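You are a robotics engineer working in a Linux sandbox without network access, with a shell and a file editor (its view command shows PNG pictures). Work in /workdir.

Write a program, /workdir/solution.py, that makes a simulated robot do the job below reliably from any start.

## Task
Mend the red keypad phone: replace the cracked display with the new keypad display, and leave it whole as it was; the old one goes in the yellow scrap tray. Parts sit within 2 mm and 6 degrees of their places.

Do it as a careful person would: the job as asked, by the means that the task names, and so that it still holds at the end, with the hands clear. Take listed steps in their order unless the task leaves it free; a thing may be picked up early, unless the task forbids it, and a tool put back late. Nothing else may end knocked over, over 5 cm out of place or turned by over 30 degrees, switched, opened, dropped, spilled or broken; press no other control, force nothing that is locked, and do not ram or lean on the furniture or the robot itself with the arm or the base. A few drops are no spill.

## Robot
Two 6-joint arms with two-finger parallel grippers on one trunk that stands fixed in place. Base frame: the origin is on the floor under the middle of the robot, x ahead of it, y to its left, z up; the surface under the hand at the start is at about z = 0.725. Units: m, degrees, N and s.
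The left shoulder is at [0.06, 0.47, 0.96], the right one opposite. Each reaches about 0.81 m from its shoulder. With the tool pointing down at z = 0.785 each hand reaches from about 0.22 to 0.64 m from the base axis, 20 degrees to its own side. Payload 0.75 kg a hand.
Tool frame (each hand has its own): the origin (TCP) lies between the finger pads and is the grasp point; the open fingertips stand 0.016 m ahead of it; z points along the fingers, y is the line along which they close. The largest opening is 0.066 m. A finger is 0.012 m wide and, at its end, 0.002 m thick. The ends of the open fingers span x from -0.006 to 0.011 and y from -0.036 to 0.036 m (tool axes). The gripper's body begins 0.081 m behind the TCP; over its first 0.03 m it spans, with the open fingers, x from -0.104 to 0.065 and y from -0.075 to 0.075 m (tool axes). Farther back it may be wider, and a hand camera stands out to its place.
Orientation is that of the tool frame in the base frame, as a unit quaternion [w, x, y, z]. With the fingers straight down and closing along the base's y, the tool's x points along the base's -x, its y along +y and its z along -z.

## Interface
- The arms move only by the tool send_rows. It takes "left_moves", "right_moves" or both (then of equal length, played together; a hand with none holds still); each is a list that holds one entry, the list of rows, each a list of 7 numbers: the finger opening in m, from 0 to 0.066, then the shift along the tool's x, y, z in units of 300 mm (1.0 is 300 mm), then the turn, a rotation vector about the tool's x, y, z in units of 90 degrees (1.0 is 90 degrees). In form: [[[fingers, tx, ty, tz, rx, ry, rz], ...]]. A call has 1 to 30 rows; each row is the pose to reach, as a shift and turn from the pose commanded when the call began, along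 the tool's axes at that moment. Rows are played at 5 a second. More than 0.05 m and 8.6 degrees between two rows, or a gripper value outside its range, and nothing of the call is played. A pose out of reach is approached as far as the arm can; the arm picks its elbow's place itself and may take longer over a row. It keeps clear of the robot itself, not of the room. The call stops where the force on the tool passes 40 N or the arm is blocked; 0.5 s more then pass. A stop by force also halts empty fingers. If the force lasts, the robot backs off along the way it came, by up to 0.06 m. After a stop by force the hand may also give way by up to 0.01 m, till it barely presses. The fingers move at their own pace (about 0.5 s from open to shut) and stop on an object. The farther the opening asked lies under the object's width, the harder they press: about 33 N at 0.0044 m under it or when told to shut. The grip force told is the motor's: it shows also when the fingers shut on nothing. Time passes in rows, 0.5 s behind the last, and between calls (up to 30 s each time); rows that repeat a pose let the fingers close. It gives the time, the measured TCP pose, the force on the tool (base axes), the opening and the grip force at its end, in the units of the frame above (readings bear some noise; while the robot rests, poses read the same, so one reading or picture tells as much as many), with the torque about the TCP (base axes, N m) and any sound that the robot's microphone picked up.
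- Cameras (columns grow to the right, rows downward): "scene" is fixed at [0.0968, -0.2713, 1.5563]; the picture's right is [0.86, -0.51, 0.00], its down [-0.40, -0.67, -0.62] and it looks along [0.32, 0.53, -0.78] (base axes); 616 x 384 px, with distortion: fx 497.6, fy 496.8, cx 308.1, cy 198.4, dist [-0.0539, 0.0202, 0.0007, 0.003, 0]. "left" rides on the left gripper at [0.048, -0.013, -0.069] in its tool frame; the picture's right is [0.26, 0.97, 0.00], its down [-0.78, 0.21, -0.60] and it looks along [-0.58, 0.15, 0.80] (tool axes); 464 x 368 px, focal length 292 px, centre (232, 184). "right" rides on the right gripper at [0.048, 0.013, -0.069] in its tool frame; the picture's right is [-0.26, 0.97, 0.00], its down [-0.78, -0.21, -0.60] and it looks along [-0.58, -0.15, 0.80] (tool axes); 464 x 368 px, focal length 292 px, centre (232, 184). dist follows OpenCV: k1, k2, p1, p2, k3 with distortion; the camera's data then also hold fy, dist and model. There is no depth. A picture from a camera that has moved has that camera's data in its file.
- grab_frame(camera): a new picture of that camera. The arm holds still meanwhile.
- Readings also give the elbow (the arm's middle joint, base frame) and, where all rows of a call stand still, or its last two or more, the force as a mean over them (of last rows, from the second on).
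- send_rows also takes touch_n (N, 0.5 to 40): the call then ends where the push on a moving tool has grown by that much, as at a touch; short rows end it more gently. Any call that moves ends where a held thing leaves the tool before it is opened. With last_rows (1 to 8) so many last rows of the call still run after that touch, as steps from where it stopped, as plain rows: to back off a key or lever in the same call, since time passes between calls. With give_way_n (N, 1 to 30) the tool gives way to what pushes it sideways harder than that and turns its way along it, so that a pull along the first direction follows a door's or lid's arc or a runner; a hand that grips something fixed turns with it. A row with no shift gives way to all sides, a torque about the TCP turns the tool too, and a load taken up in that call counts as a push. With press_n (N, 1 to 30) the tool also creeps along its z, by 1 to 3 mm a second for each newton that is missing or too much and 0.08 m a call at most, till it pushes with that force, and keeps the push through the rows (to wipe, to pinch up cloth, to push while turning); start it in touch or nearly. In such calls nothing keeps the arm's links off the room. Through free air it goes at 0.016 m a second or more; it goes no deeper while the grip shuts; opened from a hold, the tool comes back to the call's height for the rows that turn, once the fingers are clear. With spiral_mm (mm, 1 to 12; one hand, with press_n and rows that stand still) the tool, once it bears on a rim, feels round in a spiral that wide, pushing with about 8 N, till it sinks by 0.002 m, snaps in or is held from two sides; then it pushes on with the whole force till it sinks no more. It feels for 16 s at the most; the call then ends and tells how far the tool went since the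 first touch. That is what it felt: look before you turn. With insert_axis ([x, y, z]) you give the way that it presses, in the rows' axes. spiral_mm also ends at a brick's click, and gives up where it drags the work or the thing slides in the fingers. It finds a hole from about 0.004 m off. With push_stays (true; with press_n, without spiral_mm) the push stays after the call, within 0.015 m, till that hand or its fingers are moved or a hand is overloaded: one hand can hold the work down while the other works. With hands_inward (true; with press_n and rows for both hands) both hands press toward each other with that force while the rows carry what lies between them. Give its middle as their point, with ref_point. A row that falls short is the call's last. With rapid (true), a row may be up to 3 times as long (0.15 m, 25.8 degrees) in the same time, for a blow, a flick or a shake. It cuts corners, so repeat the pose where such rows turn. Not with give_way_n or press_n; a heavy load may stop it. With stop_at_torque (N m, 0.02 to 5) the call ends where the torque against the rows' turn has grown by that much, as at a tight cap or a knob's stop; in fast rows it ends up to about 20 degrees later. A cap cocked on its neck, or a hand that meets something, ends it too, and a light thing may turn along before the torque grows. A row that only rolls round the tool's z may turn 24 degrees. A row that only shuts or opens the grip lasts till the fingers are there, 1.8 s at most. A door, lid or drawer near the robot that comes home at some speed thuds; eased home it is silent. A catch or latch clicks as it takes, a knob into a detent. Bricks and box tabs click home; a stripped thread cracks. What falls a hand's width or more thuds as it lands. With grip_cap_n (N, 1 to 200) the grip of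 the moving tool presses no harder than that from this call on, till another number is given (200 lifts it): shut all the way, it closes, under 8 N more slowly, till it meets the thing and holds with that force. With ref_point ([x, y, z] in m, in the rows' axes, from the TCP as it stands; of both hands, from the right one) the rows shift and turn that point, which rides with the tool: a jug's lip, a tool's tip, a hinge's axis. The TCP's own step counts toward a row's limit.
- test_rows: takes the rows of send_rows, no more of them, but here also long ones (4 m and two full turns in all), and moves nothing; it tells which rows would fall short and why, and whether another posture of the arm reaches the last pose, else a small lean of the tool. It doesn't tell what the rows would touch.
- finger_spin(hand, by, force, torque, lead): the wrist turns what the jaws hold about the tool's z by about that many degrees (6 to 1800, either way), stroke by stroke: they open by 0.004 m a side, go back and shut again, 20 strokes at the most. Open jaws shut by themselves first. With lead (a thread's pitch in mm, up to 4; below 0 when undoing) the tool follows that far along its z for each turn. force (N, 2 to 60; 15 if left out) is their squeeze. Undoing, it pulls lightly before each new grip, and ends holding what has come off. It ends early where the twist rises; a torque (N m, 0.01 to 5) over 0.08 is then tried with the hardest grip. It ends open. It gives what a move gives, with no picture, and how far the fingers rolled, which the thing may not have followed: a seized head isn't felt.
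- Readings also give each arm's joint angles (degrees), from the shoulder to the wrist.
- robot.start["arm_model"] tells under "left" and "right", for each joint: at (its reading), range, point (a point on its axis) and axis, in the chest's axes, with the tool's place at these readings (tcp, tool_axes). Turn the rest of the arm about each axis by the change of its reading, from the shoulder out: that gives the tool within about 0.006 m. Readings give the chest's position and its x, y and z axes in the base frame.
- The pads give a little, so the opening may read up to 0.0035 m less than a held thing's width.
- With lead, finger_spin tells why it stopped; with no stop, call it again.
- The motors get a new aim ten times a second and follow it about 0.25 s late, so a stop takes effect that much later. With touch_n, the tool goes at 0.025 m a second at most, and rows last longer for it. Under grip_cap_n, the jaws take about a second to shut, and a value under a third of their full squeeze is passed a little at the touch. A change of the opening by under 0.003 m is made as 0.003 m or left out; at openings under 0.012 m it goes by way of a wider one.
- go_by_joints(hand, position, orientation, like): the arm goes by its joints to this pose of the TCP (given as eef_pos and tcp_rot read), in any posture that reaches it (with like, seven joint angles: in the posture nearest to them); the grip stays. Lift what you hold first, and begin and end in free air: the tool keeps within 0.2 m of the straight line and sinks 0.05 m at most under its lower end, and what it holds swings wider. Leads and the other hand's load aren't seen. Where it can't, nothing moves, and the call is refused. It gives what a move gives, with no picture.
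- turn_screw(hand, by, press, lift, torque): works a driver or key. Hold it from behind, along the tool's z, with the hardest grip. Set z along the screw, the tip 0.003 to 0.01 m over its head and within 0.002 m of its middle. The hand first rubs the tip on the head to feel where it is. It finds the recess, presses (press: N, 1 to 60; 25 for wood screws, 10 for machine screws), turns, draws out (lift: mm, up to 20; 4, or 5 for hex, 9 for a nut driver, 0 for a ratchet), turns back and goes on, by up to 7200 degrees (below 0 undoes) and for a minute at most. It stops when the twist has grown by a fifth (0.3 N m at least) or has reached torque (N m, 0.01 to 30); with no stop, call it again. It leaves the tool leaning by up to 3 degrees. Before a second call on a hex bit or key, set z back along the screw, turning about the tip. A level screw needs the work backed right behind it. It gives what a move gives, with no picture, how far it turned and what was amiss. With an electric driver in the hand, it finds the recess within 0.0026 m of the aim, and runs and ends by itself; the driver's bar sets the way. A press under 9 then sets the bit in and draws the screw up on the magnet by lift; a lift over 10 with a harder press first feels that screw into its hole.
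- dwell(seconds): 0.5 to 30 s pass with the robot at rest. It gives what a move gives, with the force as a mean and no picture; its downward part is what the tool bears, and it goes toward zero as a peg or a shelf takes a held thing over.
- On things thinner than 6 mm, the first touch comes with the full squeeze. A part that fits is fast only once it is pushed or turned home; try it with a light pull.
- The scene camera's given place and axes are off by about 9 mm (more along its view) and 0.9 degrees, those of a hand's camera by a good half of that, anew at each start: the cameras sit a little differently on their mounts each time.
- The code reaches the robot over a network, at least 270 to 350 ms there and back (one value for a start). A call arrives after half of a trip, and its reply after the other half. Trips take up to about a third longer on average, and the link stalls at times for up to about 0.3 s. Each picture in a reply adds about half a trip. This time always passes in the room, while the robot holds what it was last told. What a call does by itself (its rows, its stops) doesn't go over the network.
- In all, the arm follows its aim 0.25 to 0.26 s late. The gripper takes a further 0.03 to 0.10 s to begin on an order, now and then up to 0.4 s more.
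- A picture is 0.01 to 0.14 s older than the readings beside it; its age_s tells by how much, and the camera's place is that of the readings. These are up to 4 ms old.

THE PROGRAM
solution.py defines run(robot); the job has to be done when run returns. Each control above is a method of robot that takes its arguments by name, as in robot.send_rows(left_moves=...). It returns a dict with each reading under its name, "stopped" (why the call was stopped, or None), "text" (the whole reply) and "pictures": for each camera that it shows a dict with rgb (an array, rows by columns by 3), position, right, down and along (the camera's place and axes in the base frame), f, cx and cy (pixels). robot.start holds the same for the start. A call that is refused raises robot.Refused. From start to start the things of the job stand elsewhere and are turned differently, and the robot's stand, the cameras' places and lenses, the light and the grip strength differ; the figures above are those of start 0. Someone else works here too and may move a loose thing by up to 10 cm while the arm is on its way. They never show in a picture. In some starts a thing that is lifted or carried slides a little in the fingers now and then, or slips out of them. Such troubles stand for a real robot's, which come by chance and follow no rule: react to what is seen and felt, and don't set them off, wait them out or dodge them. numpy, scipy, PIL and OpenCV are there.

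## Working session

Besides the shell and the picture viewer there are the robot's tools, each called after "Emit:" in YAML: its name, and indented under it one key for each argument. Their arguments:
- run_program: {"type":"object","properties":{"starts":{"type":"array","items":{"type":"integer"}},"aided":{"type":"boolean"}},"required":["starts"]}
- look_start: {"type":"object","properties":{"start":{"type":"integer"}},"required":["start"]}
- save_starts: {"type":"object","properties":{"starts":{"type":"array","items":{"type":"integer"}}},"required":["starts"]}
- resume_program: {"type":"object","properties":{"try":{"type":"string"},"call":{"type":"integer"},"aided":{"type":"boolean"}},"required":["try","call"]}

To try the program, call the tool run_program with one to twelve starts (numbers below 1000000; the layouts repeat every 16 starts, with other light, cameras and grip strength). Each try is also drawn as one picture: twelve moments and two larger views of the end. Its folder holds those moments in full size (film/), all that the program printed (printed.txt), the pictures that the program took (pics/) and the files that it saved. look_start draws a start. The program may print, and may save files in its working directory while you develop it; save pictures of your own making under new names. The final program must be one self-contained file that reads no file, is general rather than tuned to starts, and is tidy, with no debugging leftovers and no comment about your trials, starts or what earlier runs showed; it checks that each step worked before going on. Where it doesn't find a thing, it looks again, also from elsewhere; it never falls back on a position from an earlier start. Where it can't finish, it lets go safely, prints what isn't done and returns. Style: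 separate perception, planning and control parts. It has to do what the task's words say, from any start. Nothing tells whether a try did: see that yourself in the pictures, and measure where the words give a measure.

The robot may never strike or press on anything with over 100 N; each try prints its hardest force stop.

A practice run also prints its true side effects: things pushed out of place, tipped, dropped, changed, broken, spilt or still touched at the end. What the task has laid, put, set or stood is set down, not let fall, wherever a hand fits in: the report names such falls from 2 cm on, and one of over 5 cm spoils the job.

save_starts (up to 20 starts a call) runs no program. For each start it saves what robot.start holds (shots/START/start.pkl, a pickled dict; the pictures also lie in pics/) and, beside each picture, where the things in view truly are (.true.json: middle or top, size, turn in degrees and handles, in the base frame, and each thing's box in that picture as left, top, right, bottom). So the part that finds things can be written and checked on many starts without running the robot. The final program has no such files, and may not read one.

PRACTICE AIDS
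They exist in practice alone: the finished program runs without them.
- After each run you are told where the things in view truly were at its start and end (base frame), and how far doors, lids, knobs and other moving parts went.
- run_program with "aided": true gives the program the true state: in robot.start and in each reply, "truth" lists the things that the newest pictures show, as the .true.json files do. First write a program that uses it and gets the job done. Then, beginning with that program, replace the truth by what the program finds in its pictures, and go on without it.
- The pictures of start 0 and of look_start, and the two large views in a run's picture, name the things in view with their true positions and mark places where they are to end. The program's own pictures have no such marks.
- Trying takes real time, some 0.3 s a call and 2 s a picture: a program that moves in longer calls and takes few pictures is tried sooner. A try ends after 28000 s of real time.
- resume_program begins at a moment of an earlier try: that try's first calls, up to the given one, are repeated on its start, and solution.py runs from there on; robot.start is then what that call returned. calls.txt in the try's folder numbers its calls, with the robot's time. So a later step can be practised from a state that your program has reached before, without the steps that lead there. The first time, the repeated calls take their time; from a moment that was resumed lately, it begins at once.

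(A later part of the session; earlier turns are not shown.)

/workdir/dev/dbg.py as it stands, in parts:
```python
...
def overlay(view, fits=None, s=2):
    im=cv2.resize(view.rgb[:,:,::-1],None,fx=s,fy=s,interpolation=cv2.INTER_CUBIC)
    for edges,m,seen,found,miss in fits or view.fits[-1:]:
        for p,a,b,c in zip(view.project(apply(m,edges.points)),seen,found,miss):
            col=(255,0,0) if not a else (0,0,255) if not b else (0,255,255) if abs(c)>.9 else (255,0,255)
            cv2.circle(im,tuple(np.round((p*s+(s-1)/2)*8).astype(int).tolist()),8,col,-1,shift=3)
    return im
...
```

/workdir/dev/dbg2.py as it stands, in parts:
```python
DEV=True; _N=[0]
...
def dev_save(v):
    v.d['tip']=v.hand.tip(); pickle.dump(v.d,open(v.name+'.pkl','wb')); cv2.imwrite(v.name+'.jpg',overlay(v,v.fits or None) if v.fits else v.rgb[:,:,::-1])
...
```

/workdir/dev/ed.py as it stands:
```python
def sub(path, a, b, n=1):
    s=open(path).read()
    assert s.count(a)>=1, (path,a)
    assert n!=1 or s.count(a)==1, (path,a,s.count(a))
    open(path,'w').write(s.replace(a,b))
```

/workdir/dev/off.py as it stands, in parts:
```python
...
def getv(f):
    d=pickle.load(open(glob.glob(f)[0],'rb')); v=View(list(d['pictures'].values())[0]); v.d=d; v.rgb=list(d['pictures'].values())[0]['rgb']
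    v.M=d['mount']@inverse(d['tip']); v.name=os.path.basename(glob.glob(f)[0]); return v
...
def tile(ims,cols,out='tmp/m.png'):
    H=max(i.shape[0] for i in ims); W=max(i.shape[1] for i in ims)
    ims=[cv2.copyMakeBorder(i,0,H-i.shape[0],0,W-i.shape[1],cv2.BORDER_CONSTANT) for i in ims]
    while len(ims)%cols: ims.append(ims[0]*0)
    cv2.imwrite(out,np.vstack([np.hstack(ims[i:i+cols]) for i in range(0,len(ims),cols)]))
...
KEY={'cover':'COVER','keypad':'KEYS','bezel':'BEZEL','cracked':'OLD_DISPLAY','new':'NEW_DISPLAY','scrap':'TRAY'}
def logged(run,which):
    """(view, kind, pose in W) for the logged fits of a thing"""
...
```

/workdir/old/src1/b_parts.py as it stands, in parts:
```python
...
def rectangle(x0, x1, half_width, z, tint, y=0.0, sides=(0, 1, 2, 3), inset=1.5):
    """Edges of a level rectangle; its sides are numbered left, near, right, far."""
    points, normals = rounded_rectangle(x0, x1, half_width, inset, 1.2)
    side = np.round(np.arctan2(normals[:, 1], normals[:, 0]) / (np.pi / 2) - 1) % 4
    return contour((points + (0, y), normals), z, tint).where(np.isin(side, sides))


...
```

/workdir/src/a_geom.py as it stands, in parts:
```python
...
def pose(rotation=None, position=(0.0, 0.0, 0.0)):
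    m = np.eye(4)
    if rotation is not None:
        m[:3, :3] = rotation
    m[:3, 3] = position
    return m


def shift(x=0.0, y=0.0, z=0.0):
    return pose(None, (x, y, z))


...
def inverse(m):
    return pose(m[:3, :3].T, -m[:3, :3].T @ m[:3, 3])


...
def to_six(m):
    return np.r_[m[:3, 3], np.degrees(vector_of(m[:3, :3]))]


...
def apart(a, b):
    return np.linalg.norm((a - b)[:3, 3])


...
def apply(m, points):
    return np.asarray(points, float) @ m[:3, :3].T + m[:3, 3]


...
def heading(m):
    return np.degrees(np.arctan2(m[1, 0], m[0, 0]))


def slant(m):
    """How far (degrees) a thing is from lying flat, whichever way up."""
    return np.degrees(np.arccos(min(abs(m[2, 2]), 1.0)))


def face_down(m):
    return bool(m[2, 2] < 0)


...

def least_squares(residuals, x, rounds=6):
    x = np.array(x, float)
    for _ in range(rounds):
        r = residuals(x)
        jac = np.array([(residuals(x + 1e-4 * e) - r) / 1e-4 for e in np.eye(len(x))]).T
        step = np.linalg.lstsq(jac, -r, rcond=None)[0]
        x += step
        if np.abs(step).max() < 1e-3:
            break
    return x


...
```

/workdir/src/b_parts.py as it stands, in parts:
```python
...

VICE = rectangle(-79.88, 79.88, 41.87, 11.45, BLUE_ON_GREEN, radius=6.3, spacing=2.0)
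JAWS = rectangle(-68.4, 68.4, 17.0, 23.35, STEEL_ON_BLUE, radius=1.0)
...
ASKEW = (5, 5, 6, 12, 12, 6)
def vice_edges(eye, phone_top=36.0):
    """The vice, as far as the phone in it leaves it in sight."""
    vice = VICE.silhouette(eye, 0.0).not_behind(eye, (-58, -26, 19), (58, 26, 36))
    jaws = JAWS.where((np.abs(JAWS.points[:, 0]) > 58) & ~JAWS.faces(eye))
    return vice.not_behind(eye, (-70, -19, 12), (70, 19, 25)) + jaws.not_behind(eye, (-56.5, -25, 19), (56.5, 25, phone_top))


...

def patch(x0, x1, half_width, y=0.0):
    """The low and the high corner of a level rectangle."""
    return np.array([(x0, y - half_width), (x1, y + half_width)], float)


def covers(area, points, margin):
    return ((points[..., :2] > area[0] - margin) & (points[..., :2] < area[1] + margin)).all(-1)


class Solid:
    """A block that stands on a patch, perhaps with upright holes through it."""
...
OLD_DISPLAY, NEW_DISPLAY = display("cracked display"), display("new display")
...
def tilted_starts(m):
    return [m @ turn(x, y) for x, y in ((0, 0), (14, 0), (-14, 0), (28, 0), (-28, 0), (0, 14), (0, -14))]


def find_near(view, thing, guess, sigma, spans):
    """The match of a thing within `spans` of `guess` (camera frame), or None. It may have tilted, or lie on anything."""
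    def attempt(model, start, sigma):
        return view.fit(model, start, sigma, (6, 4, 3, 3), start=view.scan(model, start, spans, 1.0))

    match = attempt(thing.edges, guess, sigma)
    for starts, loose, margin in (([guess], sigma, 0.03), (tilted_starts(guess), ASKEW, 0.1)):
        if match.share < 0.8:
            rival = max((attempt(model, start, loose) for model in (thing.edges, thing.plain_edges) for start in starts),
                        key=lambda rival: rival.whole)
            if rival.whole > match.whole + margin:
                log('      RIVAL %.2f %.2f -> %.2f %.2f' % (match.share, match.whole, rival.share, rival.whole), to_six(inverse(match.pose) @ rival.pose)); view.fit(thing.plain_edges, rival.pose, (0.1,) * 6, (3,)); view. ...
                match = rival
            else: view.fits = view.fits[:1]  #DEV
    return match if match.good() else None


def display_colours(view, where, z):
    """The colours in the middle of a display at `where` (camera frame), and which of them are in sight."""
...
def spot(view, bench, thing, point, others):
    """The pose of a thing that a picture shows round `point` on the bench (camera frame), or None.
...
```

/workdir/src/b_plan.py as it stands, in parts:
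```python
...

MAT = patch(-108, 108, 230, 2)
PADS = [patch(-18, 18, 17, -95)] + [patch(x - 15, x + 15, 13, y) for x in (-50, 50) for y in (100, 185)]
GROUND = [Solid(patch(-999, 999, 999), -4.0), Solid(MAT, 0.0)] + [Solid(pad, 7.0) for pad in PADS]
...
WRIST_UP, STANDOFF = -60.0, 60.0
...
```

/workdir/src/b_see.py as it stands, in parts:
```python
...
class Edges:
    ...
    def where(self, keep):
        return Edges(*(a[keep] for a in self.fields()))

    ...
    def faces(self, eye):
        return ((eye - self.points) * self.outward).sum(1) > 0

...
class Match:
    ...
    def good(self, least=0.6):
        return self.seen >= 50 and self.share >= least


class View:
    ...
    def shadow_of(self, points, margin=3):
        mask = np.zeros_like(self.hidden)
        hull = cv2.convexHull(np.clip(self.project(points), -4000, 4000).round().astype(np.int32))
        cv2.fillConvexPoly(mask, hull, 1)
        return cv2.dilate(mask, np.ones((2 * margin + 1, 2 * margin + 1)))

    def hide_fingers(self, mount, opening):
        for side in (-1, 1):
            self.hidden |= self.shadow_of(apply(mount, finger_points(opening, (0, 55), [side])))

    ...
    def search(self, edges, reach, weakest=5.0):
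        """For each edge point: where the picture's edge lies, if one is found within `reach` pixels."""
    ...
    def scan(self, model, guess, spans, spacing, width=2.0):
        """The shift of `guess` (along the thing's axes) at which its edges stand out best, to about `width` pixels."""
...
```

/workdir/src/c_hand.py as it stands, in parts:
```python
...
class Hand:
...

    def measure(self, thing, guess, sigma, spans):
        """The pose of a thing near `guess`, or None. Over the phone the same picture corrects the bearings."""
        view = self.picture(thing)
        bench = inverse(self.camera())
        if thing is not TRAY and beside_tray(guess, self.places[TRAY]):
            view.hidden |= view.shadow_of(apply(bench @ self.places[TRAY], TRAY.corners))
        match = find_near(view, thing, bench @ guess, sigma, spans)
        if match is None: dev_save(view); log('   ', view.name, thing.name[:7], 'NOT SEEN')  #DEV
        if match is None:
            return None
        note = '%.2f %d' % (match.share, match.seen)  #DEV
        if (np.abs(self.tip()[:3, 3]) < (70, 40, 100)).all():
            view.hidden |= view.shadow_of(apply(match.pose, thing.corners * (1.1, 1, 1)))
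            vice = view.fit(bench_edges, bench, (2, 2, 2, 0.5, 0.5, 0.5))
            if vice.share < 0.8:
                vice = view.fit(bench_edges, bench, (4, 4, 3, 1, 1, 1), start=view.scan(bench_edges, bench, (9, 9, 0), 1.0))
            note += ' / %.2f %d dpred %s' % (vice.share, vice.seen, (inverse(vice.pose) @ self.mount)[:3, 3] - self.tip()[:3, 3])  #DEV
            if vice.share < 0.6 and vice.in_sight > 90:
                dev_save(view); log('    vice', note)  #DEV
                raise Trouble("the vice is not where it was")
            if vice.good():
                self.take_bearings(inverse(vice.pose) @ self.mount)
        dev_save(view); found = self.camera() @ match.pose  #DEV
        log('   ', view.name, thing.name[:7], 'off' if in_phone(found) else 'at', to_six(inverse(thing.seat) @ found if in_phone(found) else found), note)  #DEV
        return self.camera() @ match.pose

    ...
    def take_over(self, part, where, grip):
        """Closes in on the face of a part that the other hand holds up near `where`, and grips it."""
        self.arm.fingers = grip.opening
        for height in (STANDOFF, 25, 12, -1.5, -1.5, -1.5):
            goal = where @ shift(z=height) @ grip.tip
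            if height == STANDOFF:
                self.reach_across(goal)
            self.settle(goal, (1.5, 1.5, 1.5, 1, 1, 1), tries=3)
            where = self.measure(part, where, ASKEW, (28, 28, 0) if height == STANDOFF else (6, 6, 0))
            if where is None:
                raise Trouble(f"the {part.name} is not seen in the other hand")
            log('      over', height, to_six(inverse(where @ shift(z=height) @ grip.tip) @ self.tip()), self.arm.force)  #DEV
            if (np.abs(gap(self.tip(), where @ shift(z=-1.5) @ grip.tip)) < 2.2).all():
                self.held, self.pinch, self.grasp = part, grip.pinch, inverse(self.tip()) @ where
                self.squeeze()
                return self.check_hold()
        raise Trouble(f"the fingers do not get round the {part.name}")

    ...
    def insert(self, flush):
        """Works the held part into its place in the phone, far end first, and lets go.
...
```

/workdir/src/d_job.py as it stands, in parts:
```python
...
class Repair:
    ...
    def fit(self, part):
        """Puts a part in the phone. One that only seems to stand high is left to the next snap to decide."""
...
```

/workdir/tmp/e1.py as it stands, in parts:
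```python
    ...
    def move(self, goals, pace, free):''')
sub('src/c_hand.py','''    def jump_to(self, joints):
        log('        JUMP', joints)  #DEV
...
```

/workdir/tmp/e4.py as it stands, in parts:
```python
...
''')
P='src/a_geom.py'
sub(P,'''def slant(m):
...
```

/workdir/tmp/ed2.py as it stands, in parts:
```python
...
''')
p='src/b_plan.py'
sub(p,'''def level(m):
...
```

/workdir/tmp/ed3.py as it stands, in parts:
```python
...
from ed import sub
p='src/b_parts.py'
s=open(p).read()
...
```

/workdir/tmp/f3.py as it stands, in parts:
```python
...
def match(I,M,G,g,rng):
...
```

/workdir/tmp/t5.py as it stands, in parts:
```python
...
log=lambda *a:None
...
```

```bash
cd /workdir; cat > tmp/t9.py <<'EOF'
exec(open('/workdir/dev/off.py').read())
run='runs/079_start55'
L={v.name[:4]:(v,k,W) for v,k,W in logged(run,'new')}
ims=[]
for n in ('v069','v070','v071'):
    v,k,W=L[n]
    bench=v.M
    v.hidden|=v.shadow_of(apply(bench@W,NEW_DISPLAY.corners*(1.1,1,1)))
    if n=='v071': bench=bench@shift(10.21,.24,-.12)
    for sig,start in (((2,2,2,.5,.5,.5),None),((4,4,3,1,1,1),v.scan(bench_edges,bench,(9,9,0),1.0))):
        m=v.fit(bench_edges,bench,sig,start=start); print(n,'start',None if start is None else to_six(inverse(bench)@start)[:3],to_six(inverse(bench)@m.pose),'%.2f %d %d'%(m.share,m.seen,m.in_sight),v.spread)
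        if n!='v069': ims.append(overlay(v)[300:640,150:750])
tile(ims,2)
EOF
python3 tmp/t9.py; grep -h "dpred" runs/07[1-9]*/log.txt runs/06*/log.txt | python3 -c "
import sys,re,numpy as np
R=[]
for l in sys.stdin:
    m=re.search(r'/ ([\d.]+) (\d+) dpred \[(.*?)\]',l)
    if m: R.append((float(m.group(1)),int(m.group(2)),*map(float,m.group(3).split()),l.strip()))
A=np.array([r[:5] for r in R]); print(len(A),np.percentile(A[:,0],[0.1,1,5,50]),np.percentile(np.abs(A[:,2:]),[50,95,99,99.9],axis=0))
for r in R:
    if max(map(abs,r[2:5]))>4.5: print(r[5][:150])
"
```

```text
v069 start None [ 0.04  0.    0.   -0.01  0.02 -0.01] 0.98 127 129 [0.62 0.09 0.22 0.25 0.27 0.13]
v069 start [ 1. -0. -0.] [ 0.07  0.    0.01 -0.    0.04 -0.01] 0.98 126 128 [0.7  0.1  0.23 0.28 0.32 0.14]
v070 start None [ 0.03  0.    0.01  0.01  0.02 -0.  ] 0.89 101 114 [0.35 0.08 0.18 0.24 0.21 0.12]
v070 start [ 2. -0. -0.] [ 0.03  0.01  0.01  0.02  0.03 -0.01] 0.89 101 114 [0.35 0.08 0.18 0.27 0.23 0.12]
v071 start None [ 0.24 -0.31 -0.09 -0.12 -0.26  0.12] 0.77 87 113 [0.45 0.09 0.22 0.26 0.24 0.12]
v071 start [-9.  0.  0.] [-8.82 -0.02  0.44 -0.09  0.47 -0.29] 0.75 95 127 [0.72 0.13 0.23 0.33 0.27 0.18]
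1997 [0.42   0.5296 0.96   1.    ] [[0.2     0.2     0.13   ]
 [1.13    1.222   0.572  ]
 [5.4936  1.8504  2.0608 ]
 [7.71012 2.85004 2.6206 ]]
v071 new dis off [10.42  0.35  0.6  -0.22  1.77 -0.05] 0.89 135 / 0.82 103 dpred [10.21  0.24 -0.12]
v073 new dis off [14.25  0.36  1.12 -0.21  2.26 -0.69] 0.95 177 / 0.76 157 dpred [6.65 0.72 0.03]
vice 0.97 181 / 0.57 158 dpred [-5.31 -1.36  0.26]
vice 0.92 198 / 0.53 26 dpred [ 5.18 -1.29 -1.38]
v016 cover at [ -7.96  34.26  14.9  -43.73   3.99  -0.09] 0.92 198 / 0.80 35 dpred [7.74 2.86 2.62]
vice 0.98 206 / 0.53 19 dpred [ 5.21 -0.95 -2.22]
vice 0.95 218 / 0.50 27 dpred [ 5.73 -1.02 -1.63]
vice 0.89 194 / 0.49 26 dpred [ 5.91 -0.9  -2.04]
v026 cover at [ -8.16  35.06  15.16 -43.65   4.08  -0.4 ] 0.95 210 / 0.84 37 dpred [7.62 2.44 2.42]
vice 0.96 202 / 0.44 16 dpred [ 4.93 -1.45 -2.09]
vice 0.92 208 / 0.52 26 dpred [ 5.22 -1.58 -1.64]
vice 0.94 202 / 0.48 26 dpred [ 5.62 -1.12 -1.7 ]
vice 0.94 204 / 0.50 26 dpred [ 6.15 -1.43 -2.6 ]
v039 cover at [ -7.48  34.8   15.3  -43.62   4.    -0.33] 0.95 209 / 0.86 38 dpred [6.82 2.72 2.48]
vice 0.97 203 / 0.44 16 dpred [ 5.37 -0.06 -2.77]
vice 0.93 202 / 0.46 24 dpred [ 6.13 -1.14 -2.28]
vice 0.96 202 / 0.43 15 dpred [ 5.58 -0.05 -2.81]
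vice 0.94 204 / 0.42 23 dpred [ 6.41 -0.56 -2.58]
vice 0.94 204 / 0.42 25 dpred [ 6.43 -1.66 -2.06]
vice 0.95 216 / 0.47 23 dpred [ 6.33  0.41 -2.2 ]
vice 0.95 208 / 0.49 26 dpred [ 5.19 -1.51 -2.11]
vice 0.92 205 / 0.44 24 dpred [ 5.82 -0.63 -2.1 ]
vice 0.94 217 / 0.46 26 dpred [ 6.28 -1.3  -1.6 ]
vice 0.92 199 / 0.48 25 dpred [ 5.79 -1.15 -2.04]
v071 cover at [ -7.93  34.9   15.2  -43.91   4.16  -0.37] 0.93 199 / 0.79 34 dpred [7.5  2.69 2.57]
vice 0.96 203 / 0.47 17 dpred [ 5.11 -0.58 -2.27]
vice 0.91 198 / 0.41 23 dpred [ 6.51 -1.4  -2.2 ]
vice 0.94 205 / 0.46 26 dpred [ 5.49 -0.18 -2.2 ]
v081 cover at [ -7.94  34.52  15.29 -44.06   4.17  -0.46] 0.95 208 / 0.82 32 dpred [7.71 2.85 2.49]
vice 0.96 204 / 0.44 16 dpred [ 4.91 -1.55 -1.94]
```

View /workdir/tmp/m.png

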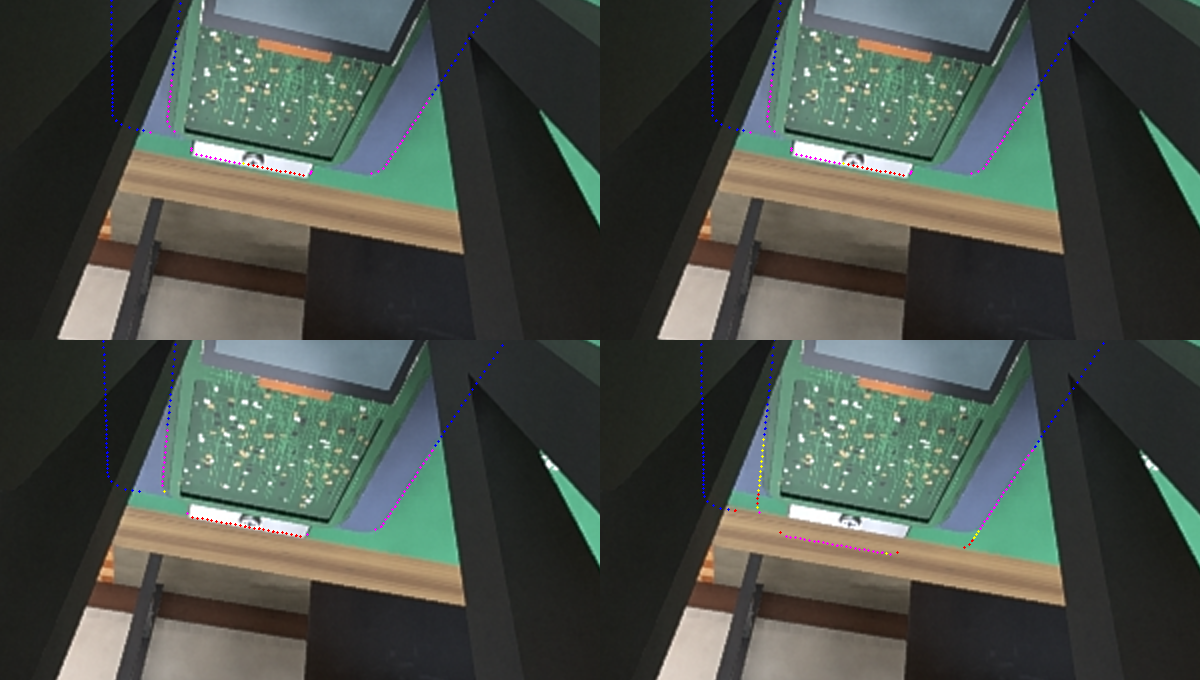

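```bash
cd /workdir; cat > tmp/e2.py <<'EOF'
import sys; sys.path.insert(0,'/workdir/dev')
from ed import sub
sub('src/b_parts.py','''    jaws = JAWS.where((np.abs(JAWS.points[:, 0]) > 58) & ~JAWS.faces(eye))
''','''    behind = eye + (JAWS.points - eye) * eye[2] / max(eye[2] - JAWS.points[0, 2], 1.0)
    jaws = JAWS.where((np.abs(JAWS.points[:, 0]) > 58) & ~JAWS.faces(eye) & covers(MAT, behind, -3.0))
''')
sub('src/b_parts.py','''    """The vice, as far as the phone in it leaves it in sight."""''','''    """The vice, as far as the phone in it leaves it in sight and it has the mat behind it."""''')
sub('src/b_plan.py','''MAT = patch(-108, 108, 230, 2)
''','')
sub('src/b_parts.py','''VICE = rectangle(''','''MAT = patch(-108, 108, 230, 2)
VICE = rectangle(''')
blk='''def patch(x0, x1, half_width, y=0.0):
    """The low and the high corner of a level rectangle."""
    return np.array([(x0, y - half_width), (x1, y + half_width)], float)


def covers(area, points, margin):
    return ((points[..., :2] > area[0] - margin) & (points[..., :2] < area[1] + margin)).all(-1)


'''
sub('src/b_parts.py',blk,'')
sub('src/a_geom.py','def least_squares(',blk+'def least_squares(')
sub('src/c_hand.py','''                vice = view.fit(bench_edges, bench, (4, 4, 3, 1, 1, 1), start=view.scan(bench_edges, bench, (9, 9, 0), 1.0))
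''','''                rival = view.fit(bench_edges, bench, (4, 4, 3, 1, 1, 1), start=view.scan(bench_edges, bench, (9, 9, 0), 1.0))
                vice = rival if rival.share > vice.share + 0.1 else vice
''')
sub('src/c_hand.py','''    def measure(self, thing, guess, sigma, spans):''','''    def measure(self, thing, guess, sigma, spans, least=0.6):''')
sub('src/c_hand.py','''        match = find_near(view, thing, bench @ guess, sigma, spans)
        if match is None: dev_save(view); log('   ', view.name, thing.name[:7], 'NOT SEEN')  #DEV
        if match is None:
''','''        match = find_near(view, thing, bench @ guess, sigma, spans)
        if not match.good(least): dev_save(view); log('   ', view.name, thing.name[:7], 'NOT SEEN %.2f %d' % (match.share, match.seen))  #DEV
        if not match.good(least):
''')
sub('src/b_parts.py','''    return match if match.good() else None


def display_colours''','''    return match


def display_colours''')
sub('src/b_parts.py','''    """The match of a thing within `spans` of `guess` (camera frame), or None. It may have tilted, or lie on anything."""''','''    """The best match of a thing within `spans` of `guess` (camera frame). It may have tilted, or lie on anything."""''')
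sub('src/c_hand.py','''(28, 28, 0) if height == STANDOFF else (6, 6, 0))''','''(28, 28, 0) if height == STANDOFF else (6, 6, 0), 0.45)''')
EOF
python3 tmp/e2.py; python3 tmp/t9.py; cat tmp/t4.py; cat tmp/t5.py; grep -n "find_near" src/*.py tmp/t[45].py
```

```text
v069 start None [ 0.04  0.    0.   -0.01  0.02 -0.01] 0.98 127 129 [0.62 0.09 0.22 0.25 0.27 0.13]
v069 start [ 1. -0. -0.] [ 0.07  0.    0.01 -0.    0.04 -0.01] 0.98 126 128 [0.7  0.1  0.23 0.28 0.32 0.14]
v070 start None [ 0.02  0.01  0.02  0.01  0.03 -0.01] 1.00 90 90 [0.4  0.08 0.21 0.26 0.24 0.12]
v070 start [-1.  0.  0.] [ 0.02  0.01  0.02  0.02  0.04 -0.01] 1.00 90 90 [0.41 0.09 0.21 0.28 0.27 0.13]
v071 start None [ 0.24 -0.31 -0.09 -0.12 -0.26  0.12] 0.98 85 87 [0.45 0.09 0.23 0.26 0.25 0.13]
v071 start [-6.  0.  0.] [-0.49 -0.33 -0.15 -0.16 -0.38  0.15] 0.97 85 88 [0.59 0.09 0.24 0.29 0.27 0.13]
# offline regression of spot() on the views of stress runs that have a truth line
exec(open('/workdir/dev/off.py').read())
log=lambda *a:None
cases=[]
for run in sorted(glob.glob('runs/'+sys.argv[1]+'*')):
    L=open(run+'/log.txt').read().split('\n'); cnt={}
    for i,l in enumerate(L):
        m=re.match(r'\s+TRUE (.*?) \[(.*?)\] yaw (\S+) tilt (\S+)',l)
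        p=re.match(r'\s+spot (v\d+) (\w+)',L[i-1])
        if m and p and p.group(2)!='scrap' and i>14:
            key=(m.group(1),m.group(2)); cnt[key]=cnt.get(key,0)+1
            if cnt[key]<=int(sys.argv[2]): cases.append((run,p.group(1),globals()[KEY[p.group(2)]],np.array(m.group(2).split(),float),float(m.group(3)),float(m.group(4))))
for run,n,th,c,yaw,tilt in cases:
    v=getv(f'{run}/{n}.pkl'); v.hide_fingers(v.d['mount'],v.d['opening'])
    point=(v.d['tip']@shift(-(0.47*130-5),0,130))[:2,3]
    t=time.time(); w=spot(v,v.M,th,point,[])
    px=v.project(apply(v.M,c)); inview=0<px[0]<464 and 0<px[1]<368
    print(run[5:],n,th.name[:7],'true',c,yaw,tilt,'inview' if inview else 'out','->',None if w is None else (apply(w,(0,0,th.size[2]/2)).round(),round(heading(w)),round(slant(w))),'%.1fs'%(time.time()-t),flush=True)
exec(open('/workdir/dev/off.py').read())
log=lambda *a:None
ims=[]
run,th=sys.argv[1],globals()[sys.argv[2]]
for n in sys.argv[3:]:
    v=getv(f'runs/{run}/{n}.pkl'); v.hide_fingers(v.d['mount'],v.d['opening'])
    point=(v.d['tip']@shift(-(0.47*130-5),0,130))[:2,3]
    t=time.time(); w=spot(v,v.M,th,point,[])
    if w is None: print(n,None,'%.1fs'%(time.time()-t)); continue
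    m=v.fit(th.edges,v.M@w,(1,)*6,(3,))
    c,cl=display_colours(v,m.pose,0.)
    print(n,apply(w,(0,0,th.size[2]/2)).round(1),round(heading(w)),round(slant(w)),face_down(w),'%.2f %.2f'%(m.share,m.whole),'white %.2f'%(np.percentile(c[cl].min(1),20)/np.median(v.image[v.hidden==0])),'%.1fs'%(time.time()-t),flush=True)
    im=overlay(v,s=4); px=(v.project(m.pose[:3,3])*4).astype(int); r=int(th.size[0]*.75*292/np.linalg.norm(m.pose[:3,3])*4)
    im=cv2.copyMakeBorder(im,r,r,r,r,cv2.BORDER_CONSTANT)[max(px[1],0):px[1]+2*r,max(px[0],0):px[0]+2*r]; ims.append(cv2.resize(im,(450,450)))
if ims: tile(ims,4)
src/b_parts.py:160:def find_near(view, thing, guess, sigma, spans):
src/c_hand.py:83:        match = find_near(view, thing, bench @ guess, sigma, spans)
```

```bash
cd /workdir; nproc; cat > tmp/t6.py <<'EOF'
# all logged spot() views of things other than the tray: what does the present code say?
exec(open('/workdir/dev/off.py').read())
log=lambda *a:None
from multiprocessing import Pool
cv2.setNumThreads(1)
cases=[]
for run in sorted(glob.glob('runs/0[5-7]*')):
    if not os.path.exists(run+'/log.txt') or int(run[5:8])<58: continue
    L=open(run+'/log.txt').read().split('\n'); last={}
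    for i,l in enumerate(L):
        p=re.match(r'\s+spot (v\d+) (\w+)(.*)',l)
        if p and p.group(2) in sys.argv[1:] and i>14: last[p.group(1)]=(p.group(2),p.group(3),L[i+1] if 'TRUE' in L[i+1] else '')
    k=0
    for n,(th,rest,tr) in last.items():
        if 'None' not in rest and k<4: cases.append((run,n,th,re.sub(r'\s+','',rest[rest.find('['):]),tr)); k+=1
def do(c):
    run,n,th,rest,tr=c; th=globals()[KEY[th]]
    v=getv(f'{run}/{n}.pkl'); v.hide_fingers(v.d['mount'],v.d['opening'])
    point=(v.d['tip']@shift(-(0.47*130-5),0,130))[:2,3]
    t=time.time(); w=spot(v,v.M,th,point,[])
    return ' '.join(map(str,(run[5:],n,th.name[:5],'was',rest[:40],re.sub(r'\s+',' ',tr[tr.find('['):]),'->',None if w is None else ('DOWN' if face_down(w) else 'up',apply(w,(0,0,th.size[2]/2)).round(),round(heading(w)),round(slant(w))),'%.0fs'%(time.time()-t))))
print(len(cases))
with Pool(os.cpu_count()) as P:
    for o in P.imap(do,cases): print(o,flush=True)
EOF
OMP_NUM_THREADS=1 OPENBLAS_NUM_THREADS=1 timeout 550 python3 tmp/t6.py bezel cover
```

```text
2
35
058_start22 v021 bezel was [(array([30.,139.,6.,-1.,-0.,-180.]),'0.  -> ('up', array([24., -1., 32.]), 0, 0) 1s
058_start22 v026 bezel was [(array([25.,-1.,30.,-0.,0.,-0.]),'0.940  -> ('up', array([25., -1., 32.]), 0, 0) 1s
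058_start22 v031 bezel was [(array([36.,135.,5.,1.,0.,179.]),'0.670  -> ('up', array([24., -1., 31.]), 0, 0) 1s
058_start22 v036 bezel was [(array([41.,130.,6.,1.,0.,178.]),'0.670  -> ('up', array([24., -2., 32.]), 0, 0) 1s
058_start29 v067 cover was [(array([47.,-194.,0.,-1.,-0.,177.]),'0.  -> ('up', array([  50., -194.,    5.]), -3, 0) 1s
063_start19 v048 bezel was [(array([-3.,203.,1.,0.,0.,0.]),'1.001.0  -> ('up', array([ -3., 203.,   3.]), 0, 0) 1s
063_start30 v048 bezel was [(array([12.,112.,9.,0.,-0.,-0.]),'0.930  -> ('up', array([ 12., 112.,  11.]), 0, 10) 26s
063_start30 v055 bezel was [(array([13.,111.,7.,0.,0.,-0.]),'0.980.  -> ('up', array([ 13., 111.,   9.]), 0, 0) 4s
063_start30 v064 bezel was [(array([12.,113.,8.,0.,0.,-0.]),'0.940.  -> ('up', array([ 12., 113.,  10.]), 0, 1) 9s
063_start30 v073 bezel was [(array([12.,115.,8.,0.,0.,-1.]),'0.920.  -> ('up', array([ 12., 115.,  11.]), -2, 6) 9s
063_start38 v053 bezel was [(array([13.,132.,9.,0.,0.,0.]),'1.000.9  -> ('up', array([ 13., 132.,  11.]), 0, 0) 7s
067_start30 v054 bezel was [12.,111.,8.,-10.,2.,0.]),'0.780.78')  -> ('up', array([ 12., 111.,  10.]), 0, 10) 9s
068_start0 v048 bezel was [26.,64.,8.,-1.,-1.,-7.]),'0.970.63') [23. 63. 13.] yaw -8.0 tilt 3 -> ('up', array([26., 64., 10.]), -7, 1) 1s
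068_start0 v055 bezel was [25.,63.,12.,-0.,-1.,-7.]),'0.960.96') [23. 62. 13.] yaw -7.0 tilt 3 -> ('up', array([25., 63., 14.]), -7, 1) 1s
068_start10 v010 cover was [-4.,78.,5.,-13.,-3.,5.]),'0.860.86') [-5. 79. 10.] yaw 186.0 tilt 168 -> ('DOWN', array([-4., 79., 11.]), 5, 5) 1s
068_start10 v014 cover was [-7.,78.,4.,-27.,-3.,5.]),'0.810.81') [-5. 79. 10.] yaw 186.0 tilt 168 -> ('DOWN', array([-7., 80., 11.]), 5, 14) 12s
068_start10 v017 cover was [-7.,78.,5.,-16.,-2.,5.]),'0.810.81') [-5. 79. 10.] yaw 186.0 tilt 168 -> ('DOWN', array([-7., 79., 10.]), 5, 5) 1s
068_start10 v020 cover was [-6.,78.,4.,-22.,-3.,5.]),'0.810.81') [-5. 79. 10.] yaw 186.0 tilt 168 -> ('DOWN', array([-6., 79., 11.]), 5, 13) 12s
068_start4 v024 bezel was [15.,71.,8.,5.,-1.,-0.]),'0.720.72') [12. 71. 10.] yaw 0.0 tilt 5 -> None 9s
068_start6 v050 bezel was [24.,19.,26.,-2.,2.,1.]),'0.970.97') [22. 18. 30.] yaw 2.0 tilt 10 -> ('up', array([24., 19., 28.]), 1, 3) 1s
068_start6 v059 bezel was [19.,51.,13.,-1.,-0.,1.]),'0.960.96') [17. 50. 13.] yaw 1.0 tilt 5 -> ('up', array([19., 51., 15.]), 1, 1) 1s
068_start8 v012 cover was [4.,36.,18.,-44.,0.,-0.]),'0.900.90') [-4. 40. 20.] yaw 0.0 tilt 44 -> ('up', array([ 4., 39., 21.]), 0, 44) 12s
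068_start8 v015 cover was [2.,34.,17.,-44.,1.,0.]),'0.880.88') [-4. 40. 20.] yaw 0.0 tilt 44 -> ('up', array([ 2., 37., 20.]), 0, 44) 12s
068_start8 v019 cover was [-1.,38.,17.,-44.,0.,0.]),'0.870.87') [-4. 40. 20.] yaw 0.0 tilt 44 -> ('up', array([-1., 41., 20.]), 0, 44) 12s
068_start8 v022 cover was [1.,36.,17.,-44.,0.,0.]),'0.870.87') [-4. 40. 20.] yaw 0.0 tilt 44 -> ('up', array([ 1., 39., 20.]), 0, 44) 12s
068_start9 v032 bezel was [24.,0.,31.,-0.,0.,0.]),'1.001.00') [19. 2. 32.] yaw 0.0 tilt 0 -> ('up', array([24.,  0., 32.]), 0, 0) 1s
069_start34 v077 cover was [-0.,0.,29.,-0.,0.,-1.]),'1.001.00')  -> ('up', array([-0.,  0., 33.]), -1, 0) 1s
069_start37 v022 bezel was [4.,194.,2.,-0.,0.,1.]),'0.990.99')  -> ('up', array([  4., 194.,   3.]), 1, 0) 1s
069_start37 v047 bezel was [4.,193.,1.,1.,-0.,1.]),'0.990.99')  -> ('up', array([  4., 193.,   3.]), 1, 1) 1s
069_start37 v053 bezel was [4.,193.,1.,0.,0.,1.]),'0.980.98')  -> ('up', array([  4., 193.,   3.]), 1, 0) 1s
069_start37 v059 bezel was [3.,193.,1.,0.,-0.,1.]),'0.980.98')  -> ('up', array([  3., 193.,   3.]), 1, 0) 1s
075_start47 v010 cover was [2.,57.,10.,-16.,-1.,-1.]),'0.850.85')  -> ('DOWN', array([ 2., 59., 16.]), 0, 15) 12s
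075_start47 v058 bezel was [15.,115.,9.,12.,0.,-1.]),'0.810.81')  -> ('up', array([ 15., 114.,  11.]), -1, 12) 26s
075_start63 v010 cover was [-0.,53.,10.,-17.,0.,2.]),'0.940.94')  -> ('DOWN', array([-0., 54., 16.]), 2, 3) 1s
075_start67 v010 cover was [-1.,114.,8.,-3.,0.,-0.]),'0.900.90')  -> ('up', array([ -1., 114.,  12.]), 0, 3) 1s
```

```bash
cd /workdir; cat > tmp/t7.py <<'EOF'
exec(open('/workdir/dev/off.py').read())
ims=[]
for run,ns in (('068_start10',('v010','v011','v012')),('075_start47',('v010','v011','v012')),('075_start63',('v010','v011','v012'))):
    for n in ns:
        v=getv(f'runs/{run}/{n}.pkl'); im=v.rgb[:,:,::-1].copy(); cv2.putText(im,run+n,(5,360),0,.5,(0,255,255)); ims.append(im)
tile(ims,3)
EOF
python3 tmp/t7.py; for r in 068_start10 075_start47 075_start63; do grep -E "v01[0-3]" runs/$r/log.txt | cut -c1-170; done
```

```text
   spot v010 cover edges False 4 (array([-4., 79.,  5.,  1., -0.,  5.]), '0.76 0.76')
   spot v010 cover plain_edges False 4 (array([-4., 79.,  5.,  1., -0.,  5.]), '0.76 0.76')
   spot v010 cover edges True 52 (array([ -4.,  78.,   5., -13.,  -3.,   5.]), '0.86 0.86')
    v011 cover at [-5.65 78.72 -0.12 -3.21 -1.2   5.39] 0.63 175
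    v012 cover NOT SEEN
   spot v010 cover edges False 4 (array([ 2., 59., 12., -2., -0., -1.]), '0.73 0.73')
   spot v010 cover plain_edges False 6 (array([ 2., 59., 10., -4., -1., -1.]), '0.76 0.76')
   spot v010 cover edges True 84 (array([  2.,  57.,  11., -24.,  -1.,  -1.]), '0.82 0.82')
   spot v010 cover plain_edges True 120 (array([  2.,  57.,  10., -16.,  -1.,  -1.]), '0.85 0.85')
    v011 cover at [  1.5   59.61   7.17 -16.76  -0.61  -0.44] 0.85 215
    v012 cover at [  0.78  60.21   7.24 -15.61  -0.55  -0.39] 0.89 192
    v013 cover at [  0.7   60.33   6.71 -14.76  -0.31  -0.44] 0.89 192
   spot v010 cover edges False 6 (array([-0., 54., 10., -2., -0.,  2.]), '0.76 0.76')
   spot v010 cover plain_edges False 8 (array([-0., 54., 10., -2., -0.,  2.]), '0.76 0.76')
   spot v010 cover edges True 84 (array([ -0.,  53.,  10., -17.,   0.,   2.]), '0.94 0.94')
    v011 cover at [  0.83  53.02   8.25 -18.5    0.04   1.87] 0.92 213
    v012 cover at [  0.98  53.43   8.19 -19.14  -0.13   1.89] 0.91 194
    v013 cover at [  0.8   53.6    8.07 -19.4   -0.17   1.75] 0.88 189
```

View /workdir/tmp/m.png

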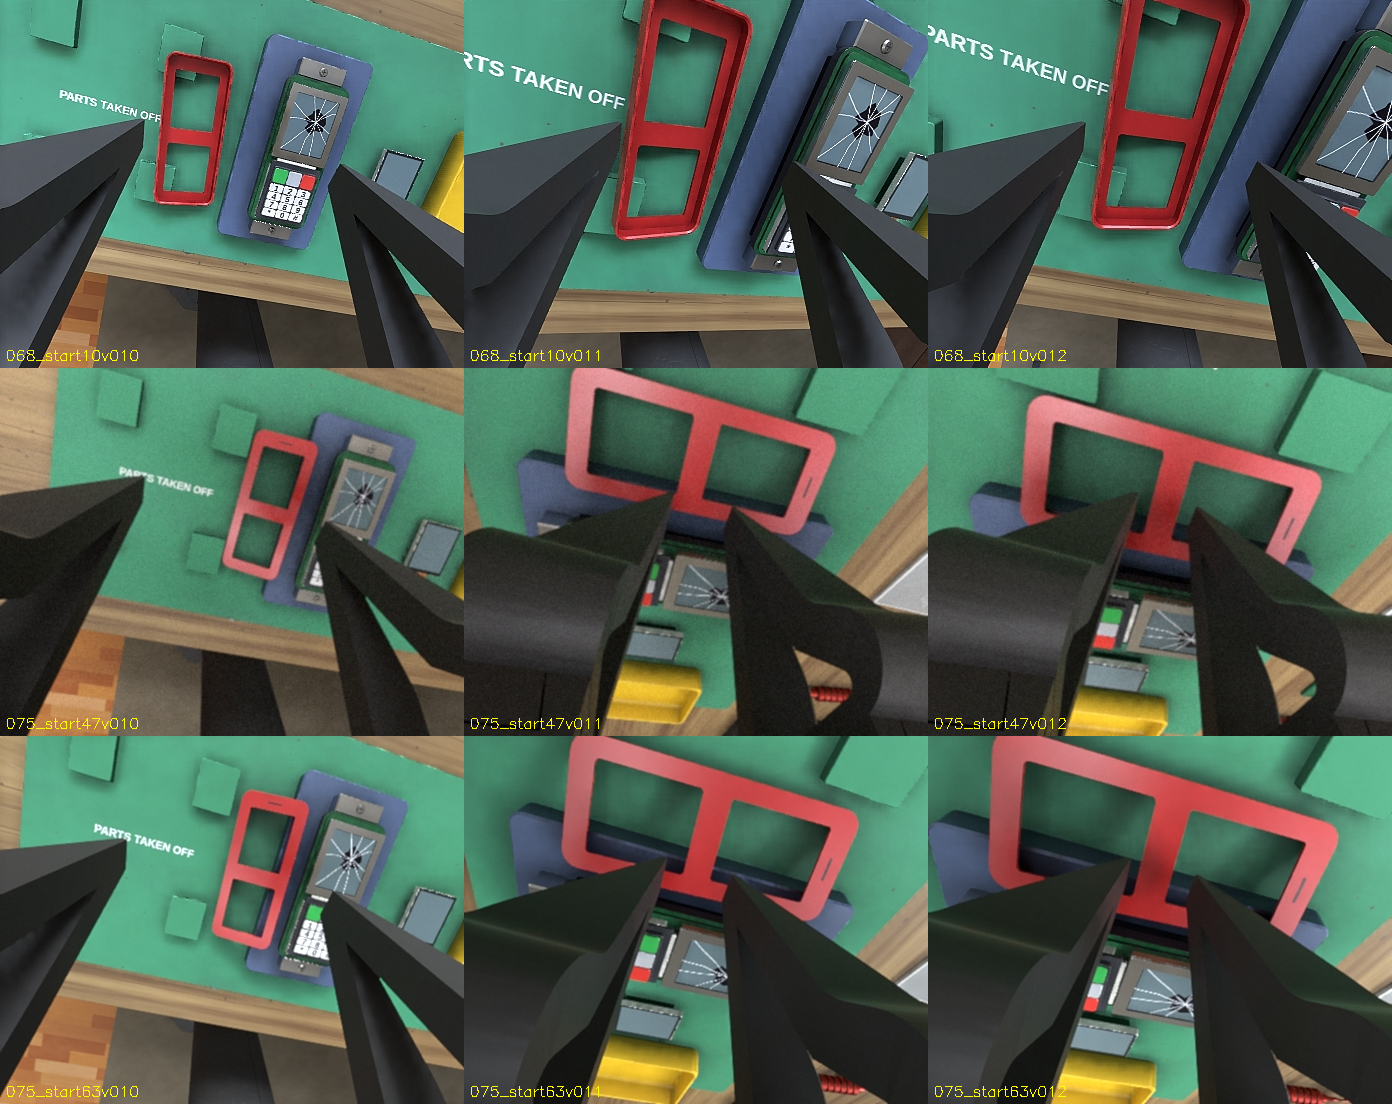

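```bash
cd /workdir; cat > tmp/t8.py <<'EOF'
# both sides of loose frames on logged close views
exec(open('/workdir/dev/off.py').read())
log=lambda *a:None
from multiprocessing import Pool
cv2.setNumThreads(1)
def best(v,th,m):
    return max((v.fit(model,s,ASKEW,(6,4,3,3),start=v.scan(model,s,(3,3,0),1.0)) for model in (th.edges,th.plain_edges) for s in tilted_starts(m)[:3]),key=lambda r:r.whole)
def do(run):
    out=[]; seen=[]
    for which in ('bezel','cover'):
        th=globals()[KEY[which]]
        for v,k,W in logged(run,which):
            if k!='rest-at' or (W[2,3]<2.5 and slant(W)<2 and len(seen)>0 and sys.argv[2]=='0') or sum(apart(W,s)<5 for s in seen)>=2: continue
            seen.append(W)
            a=best(v,th,v.M@W); b=best(v,th,a.pose@th.over); w=inverse(v.M)@b.pose
            out.append('%s %s %s z %d slant %d %s: %.2f/%.2f  other %.2f/%.2f slant %d  %+.2f'%(run[5:],v.name[:4],which,W[2,3],slant(W),'DOWN' if face_down(W) else 'up',a.share,a.whole,b.share,b.whole,slant(w),b.whole-a.whole))
    return out
runs=[r for p in sys.argv[1].split(',') for r in sorted(glob.glob('runs/'+p+'*')) if os.path.exists(r+'/log.txt') and os.path.exists(r+'/v005.pkl') or len(p)>3]
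with Pool(2) as P:
    R=[o for os_ in P.imap(do,runs) for o in os_]
print(len(R)); R.sort(key=lambda o:-float(o.split()[-1])); print('\n'.join(R[:25])); print(np.percentile([float(o.split()[-1]) for o in R if 'bezel' in o],[5,25,50,75,95]))
EOF
OMP_NUM_THREADS=1 OPENBLAS_NUM_THREADS=1 timeout 550 python3 tmp/t8.py 063,064,065,066,067,068,069,070,072,073,074,075 0
```

```text
68
068_start10 v011 cover z 0 slant 3 up: 0.60/0.57  other 0.90/0.81 slant 11  +0.24
068_start10 v024 cover z 0 slant 2 up: 0.67/0.61  other 0.82/0.75 slant 11  +0.15
068_start10 v051 cover z 2 slant 54 up: 0.63/0.57  other 0.77/0.68 slant 11  +0.11
068_start10 v052 cover z 2 slant 57 up: 0.65/0.58  other 0.59/0.52 slant 29  -0.07
063_start38 v054 bezel z 8 slant 0 up: 0.85/0.85  other 0.76/0.76 slant 5  -0.08
068_start0 v049 bezel z 10 slant 1 up: 0.94/0.94  other 0.85/0.85 slant 3  -0.09
075_start47 v059 bezel z 7 slant 8 up: 0.80/0.80  other 0.72/0.72 slant 8  -0.09
068_start4 v025 bezel z 8 slant 5 up: 0.83/0.83  other 0.72/0.72 slant 9  -0.11
063_start30 v078 bezel z 8 slant 2 up: 0.67/0.67  other 0.56/0.56 slant 7  -0.12
063_start30 v079 bezel z 8 slant 2 up: 0.69/0.69  other 0.57/0.57 slant 5  -0.12
068_start0 v050 bezel z 10 slant 1 up: 0.89/0.89  other 0.77/0.77 slant 11  -0.12
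063_start30 v049 bezel z 8 slant 1 up: 0.75/0.75  other 0.62/0.62 slant 8  -0.13
075_start63 v012 cover z 8 slant 19 up: 0.92/0.64  other 0.73/0.51 slant 20  -0.13
075_start47 v011 cover z 7 slant 16 up: 0.85/0.71  other 0.67/0.57 slant 19  -0.14
063_start38 v055 bezel z 8 slant 0 up: 0.84/0.84  other 0.69/0.69 slant 6  -0.15
075_start63 v011 cover z 8 slant 18 up: 0.93/0.71  other 0.72/0.56 slant 19  -0.15
063_start30 v050 bezel z 7 slant 2 up: 0.72/0.72  other 0.54/0.54 slant 3  -0.18
075_start47 v060 bezel z 6 slant 4 up: 0.80/0.80  other 0.61/0.61 slant 4  -0.19
075_start47 v012 cover z 7 slant 15 up: 0.89/0.63  other 0.61/0.43 slant 25  -0.19
075_start67 v012 cover z 7 slant 17 up: 0.94/0.78  other 0.70/0.59 slant 18  -0.19
068_start0 v022 bezel z -1 slant 0 up: 1.00/1.00  other 0.79/0.79 slant 6  -0.21
068_start4 v026 bezel z 8 slant 5 up: 0.83/0.83  other 0.62/0.62 slant 7  -0.21
069_start37 v042 bezel z 0 slant 0 up: 0.99/0.99  other 0.78/0.78 slant 8  -0.21
069_start36 v025 bezel z 1 slant 0 up: 1.00/1.00  other 0.78/0.78 slant 6  -0.22
069_start44 v023 bezel z 0 slant 0 up: 0.93/0.93  other 0.71/0.71 slant 5  -0.22
[-0.3  -0.27 -0.25 -0.22 -0.1 ]
```

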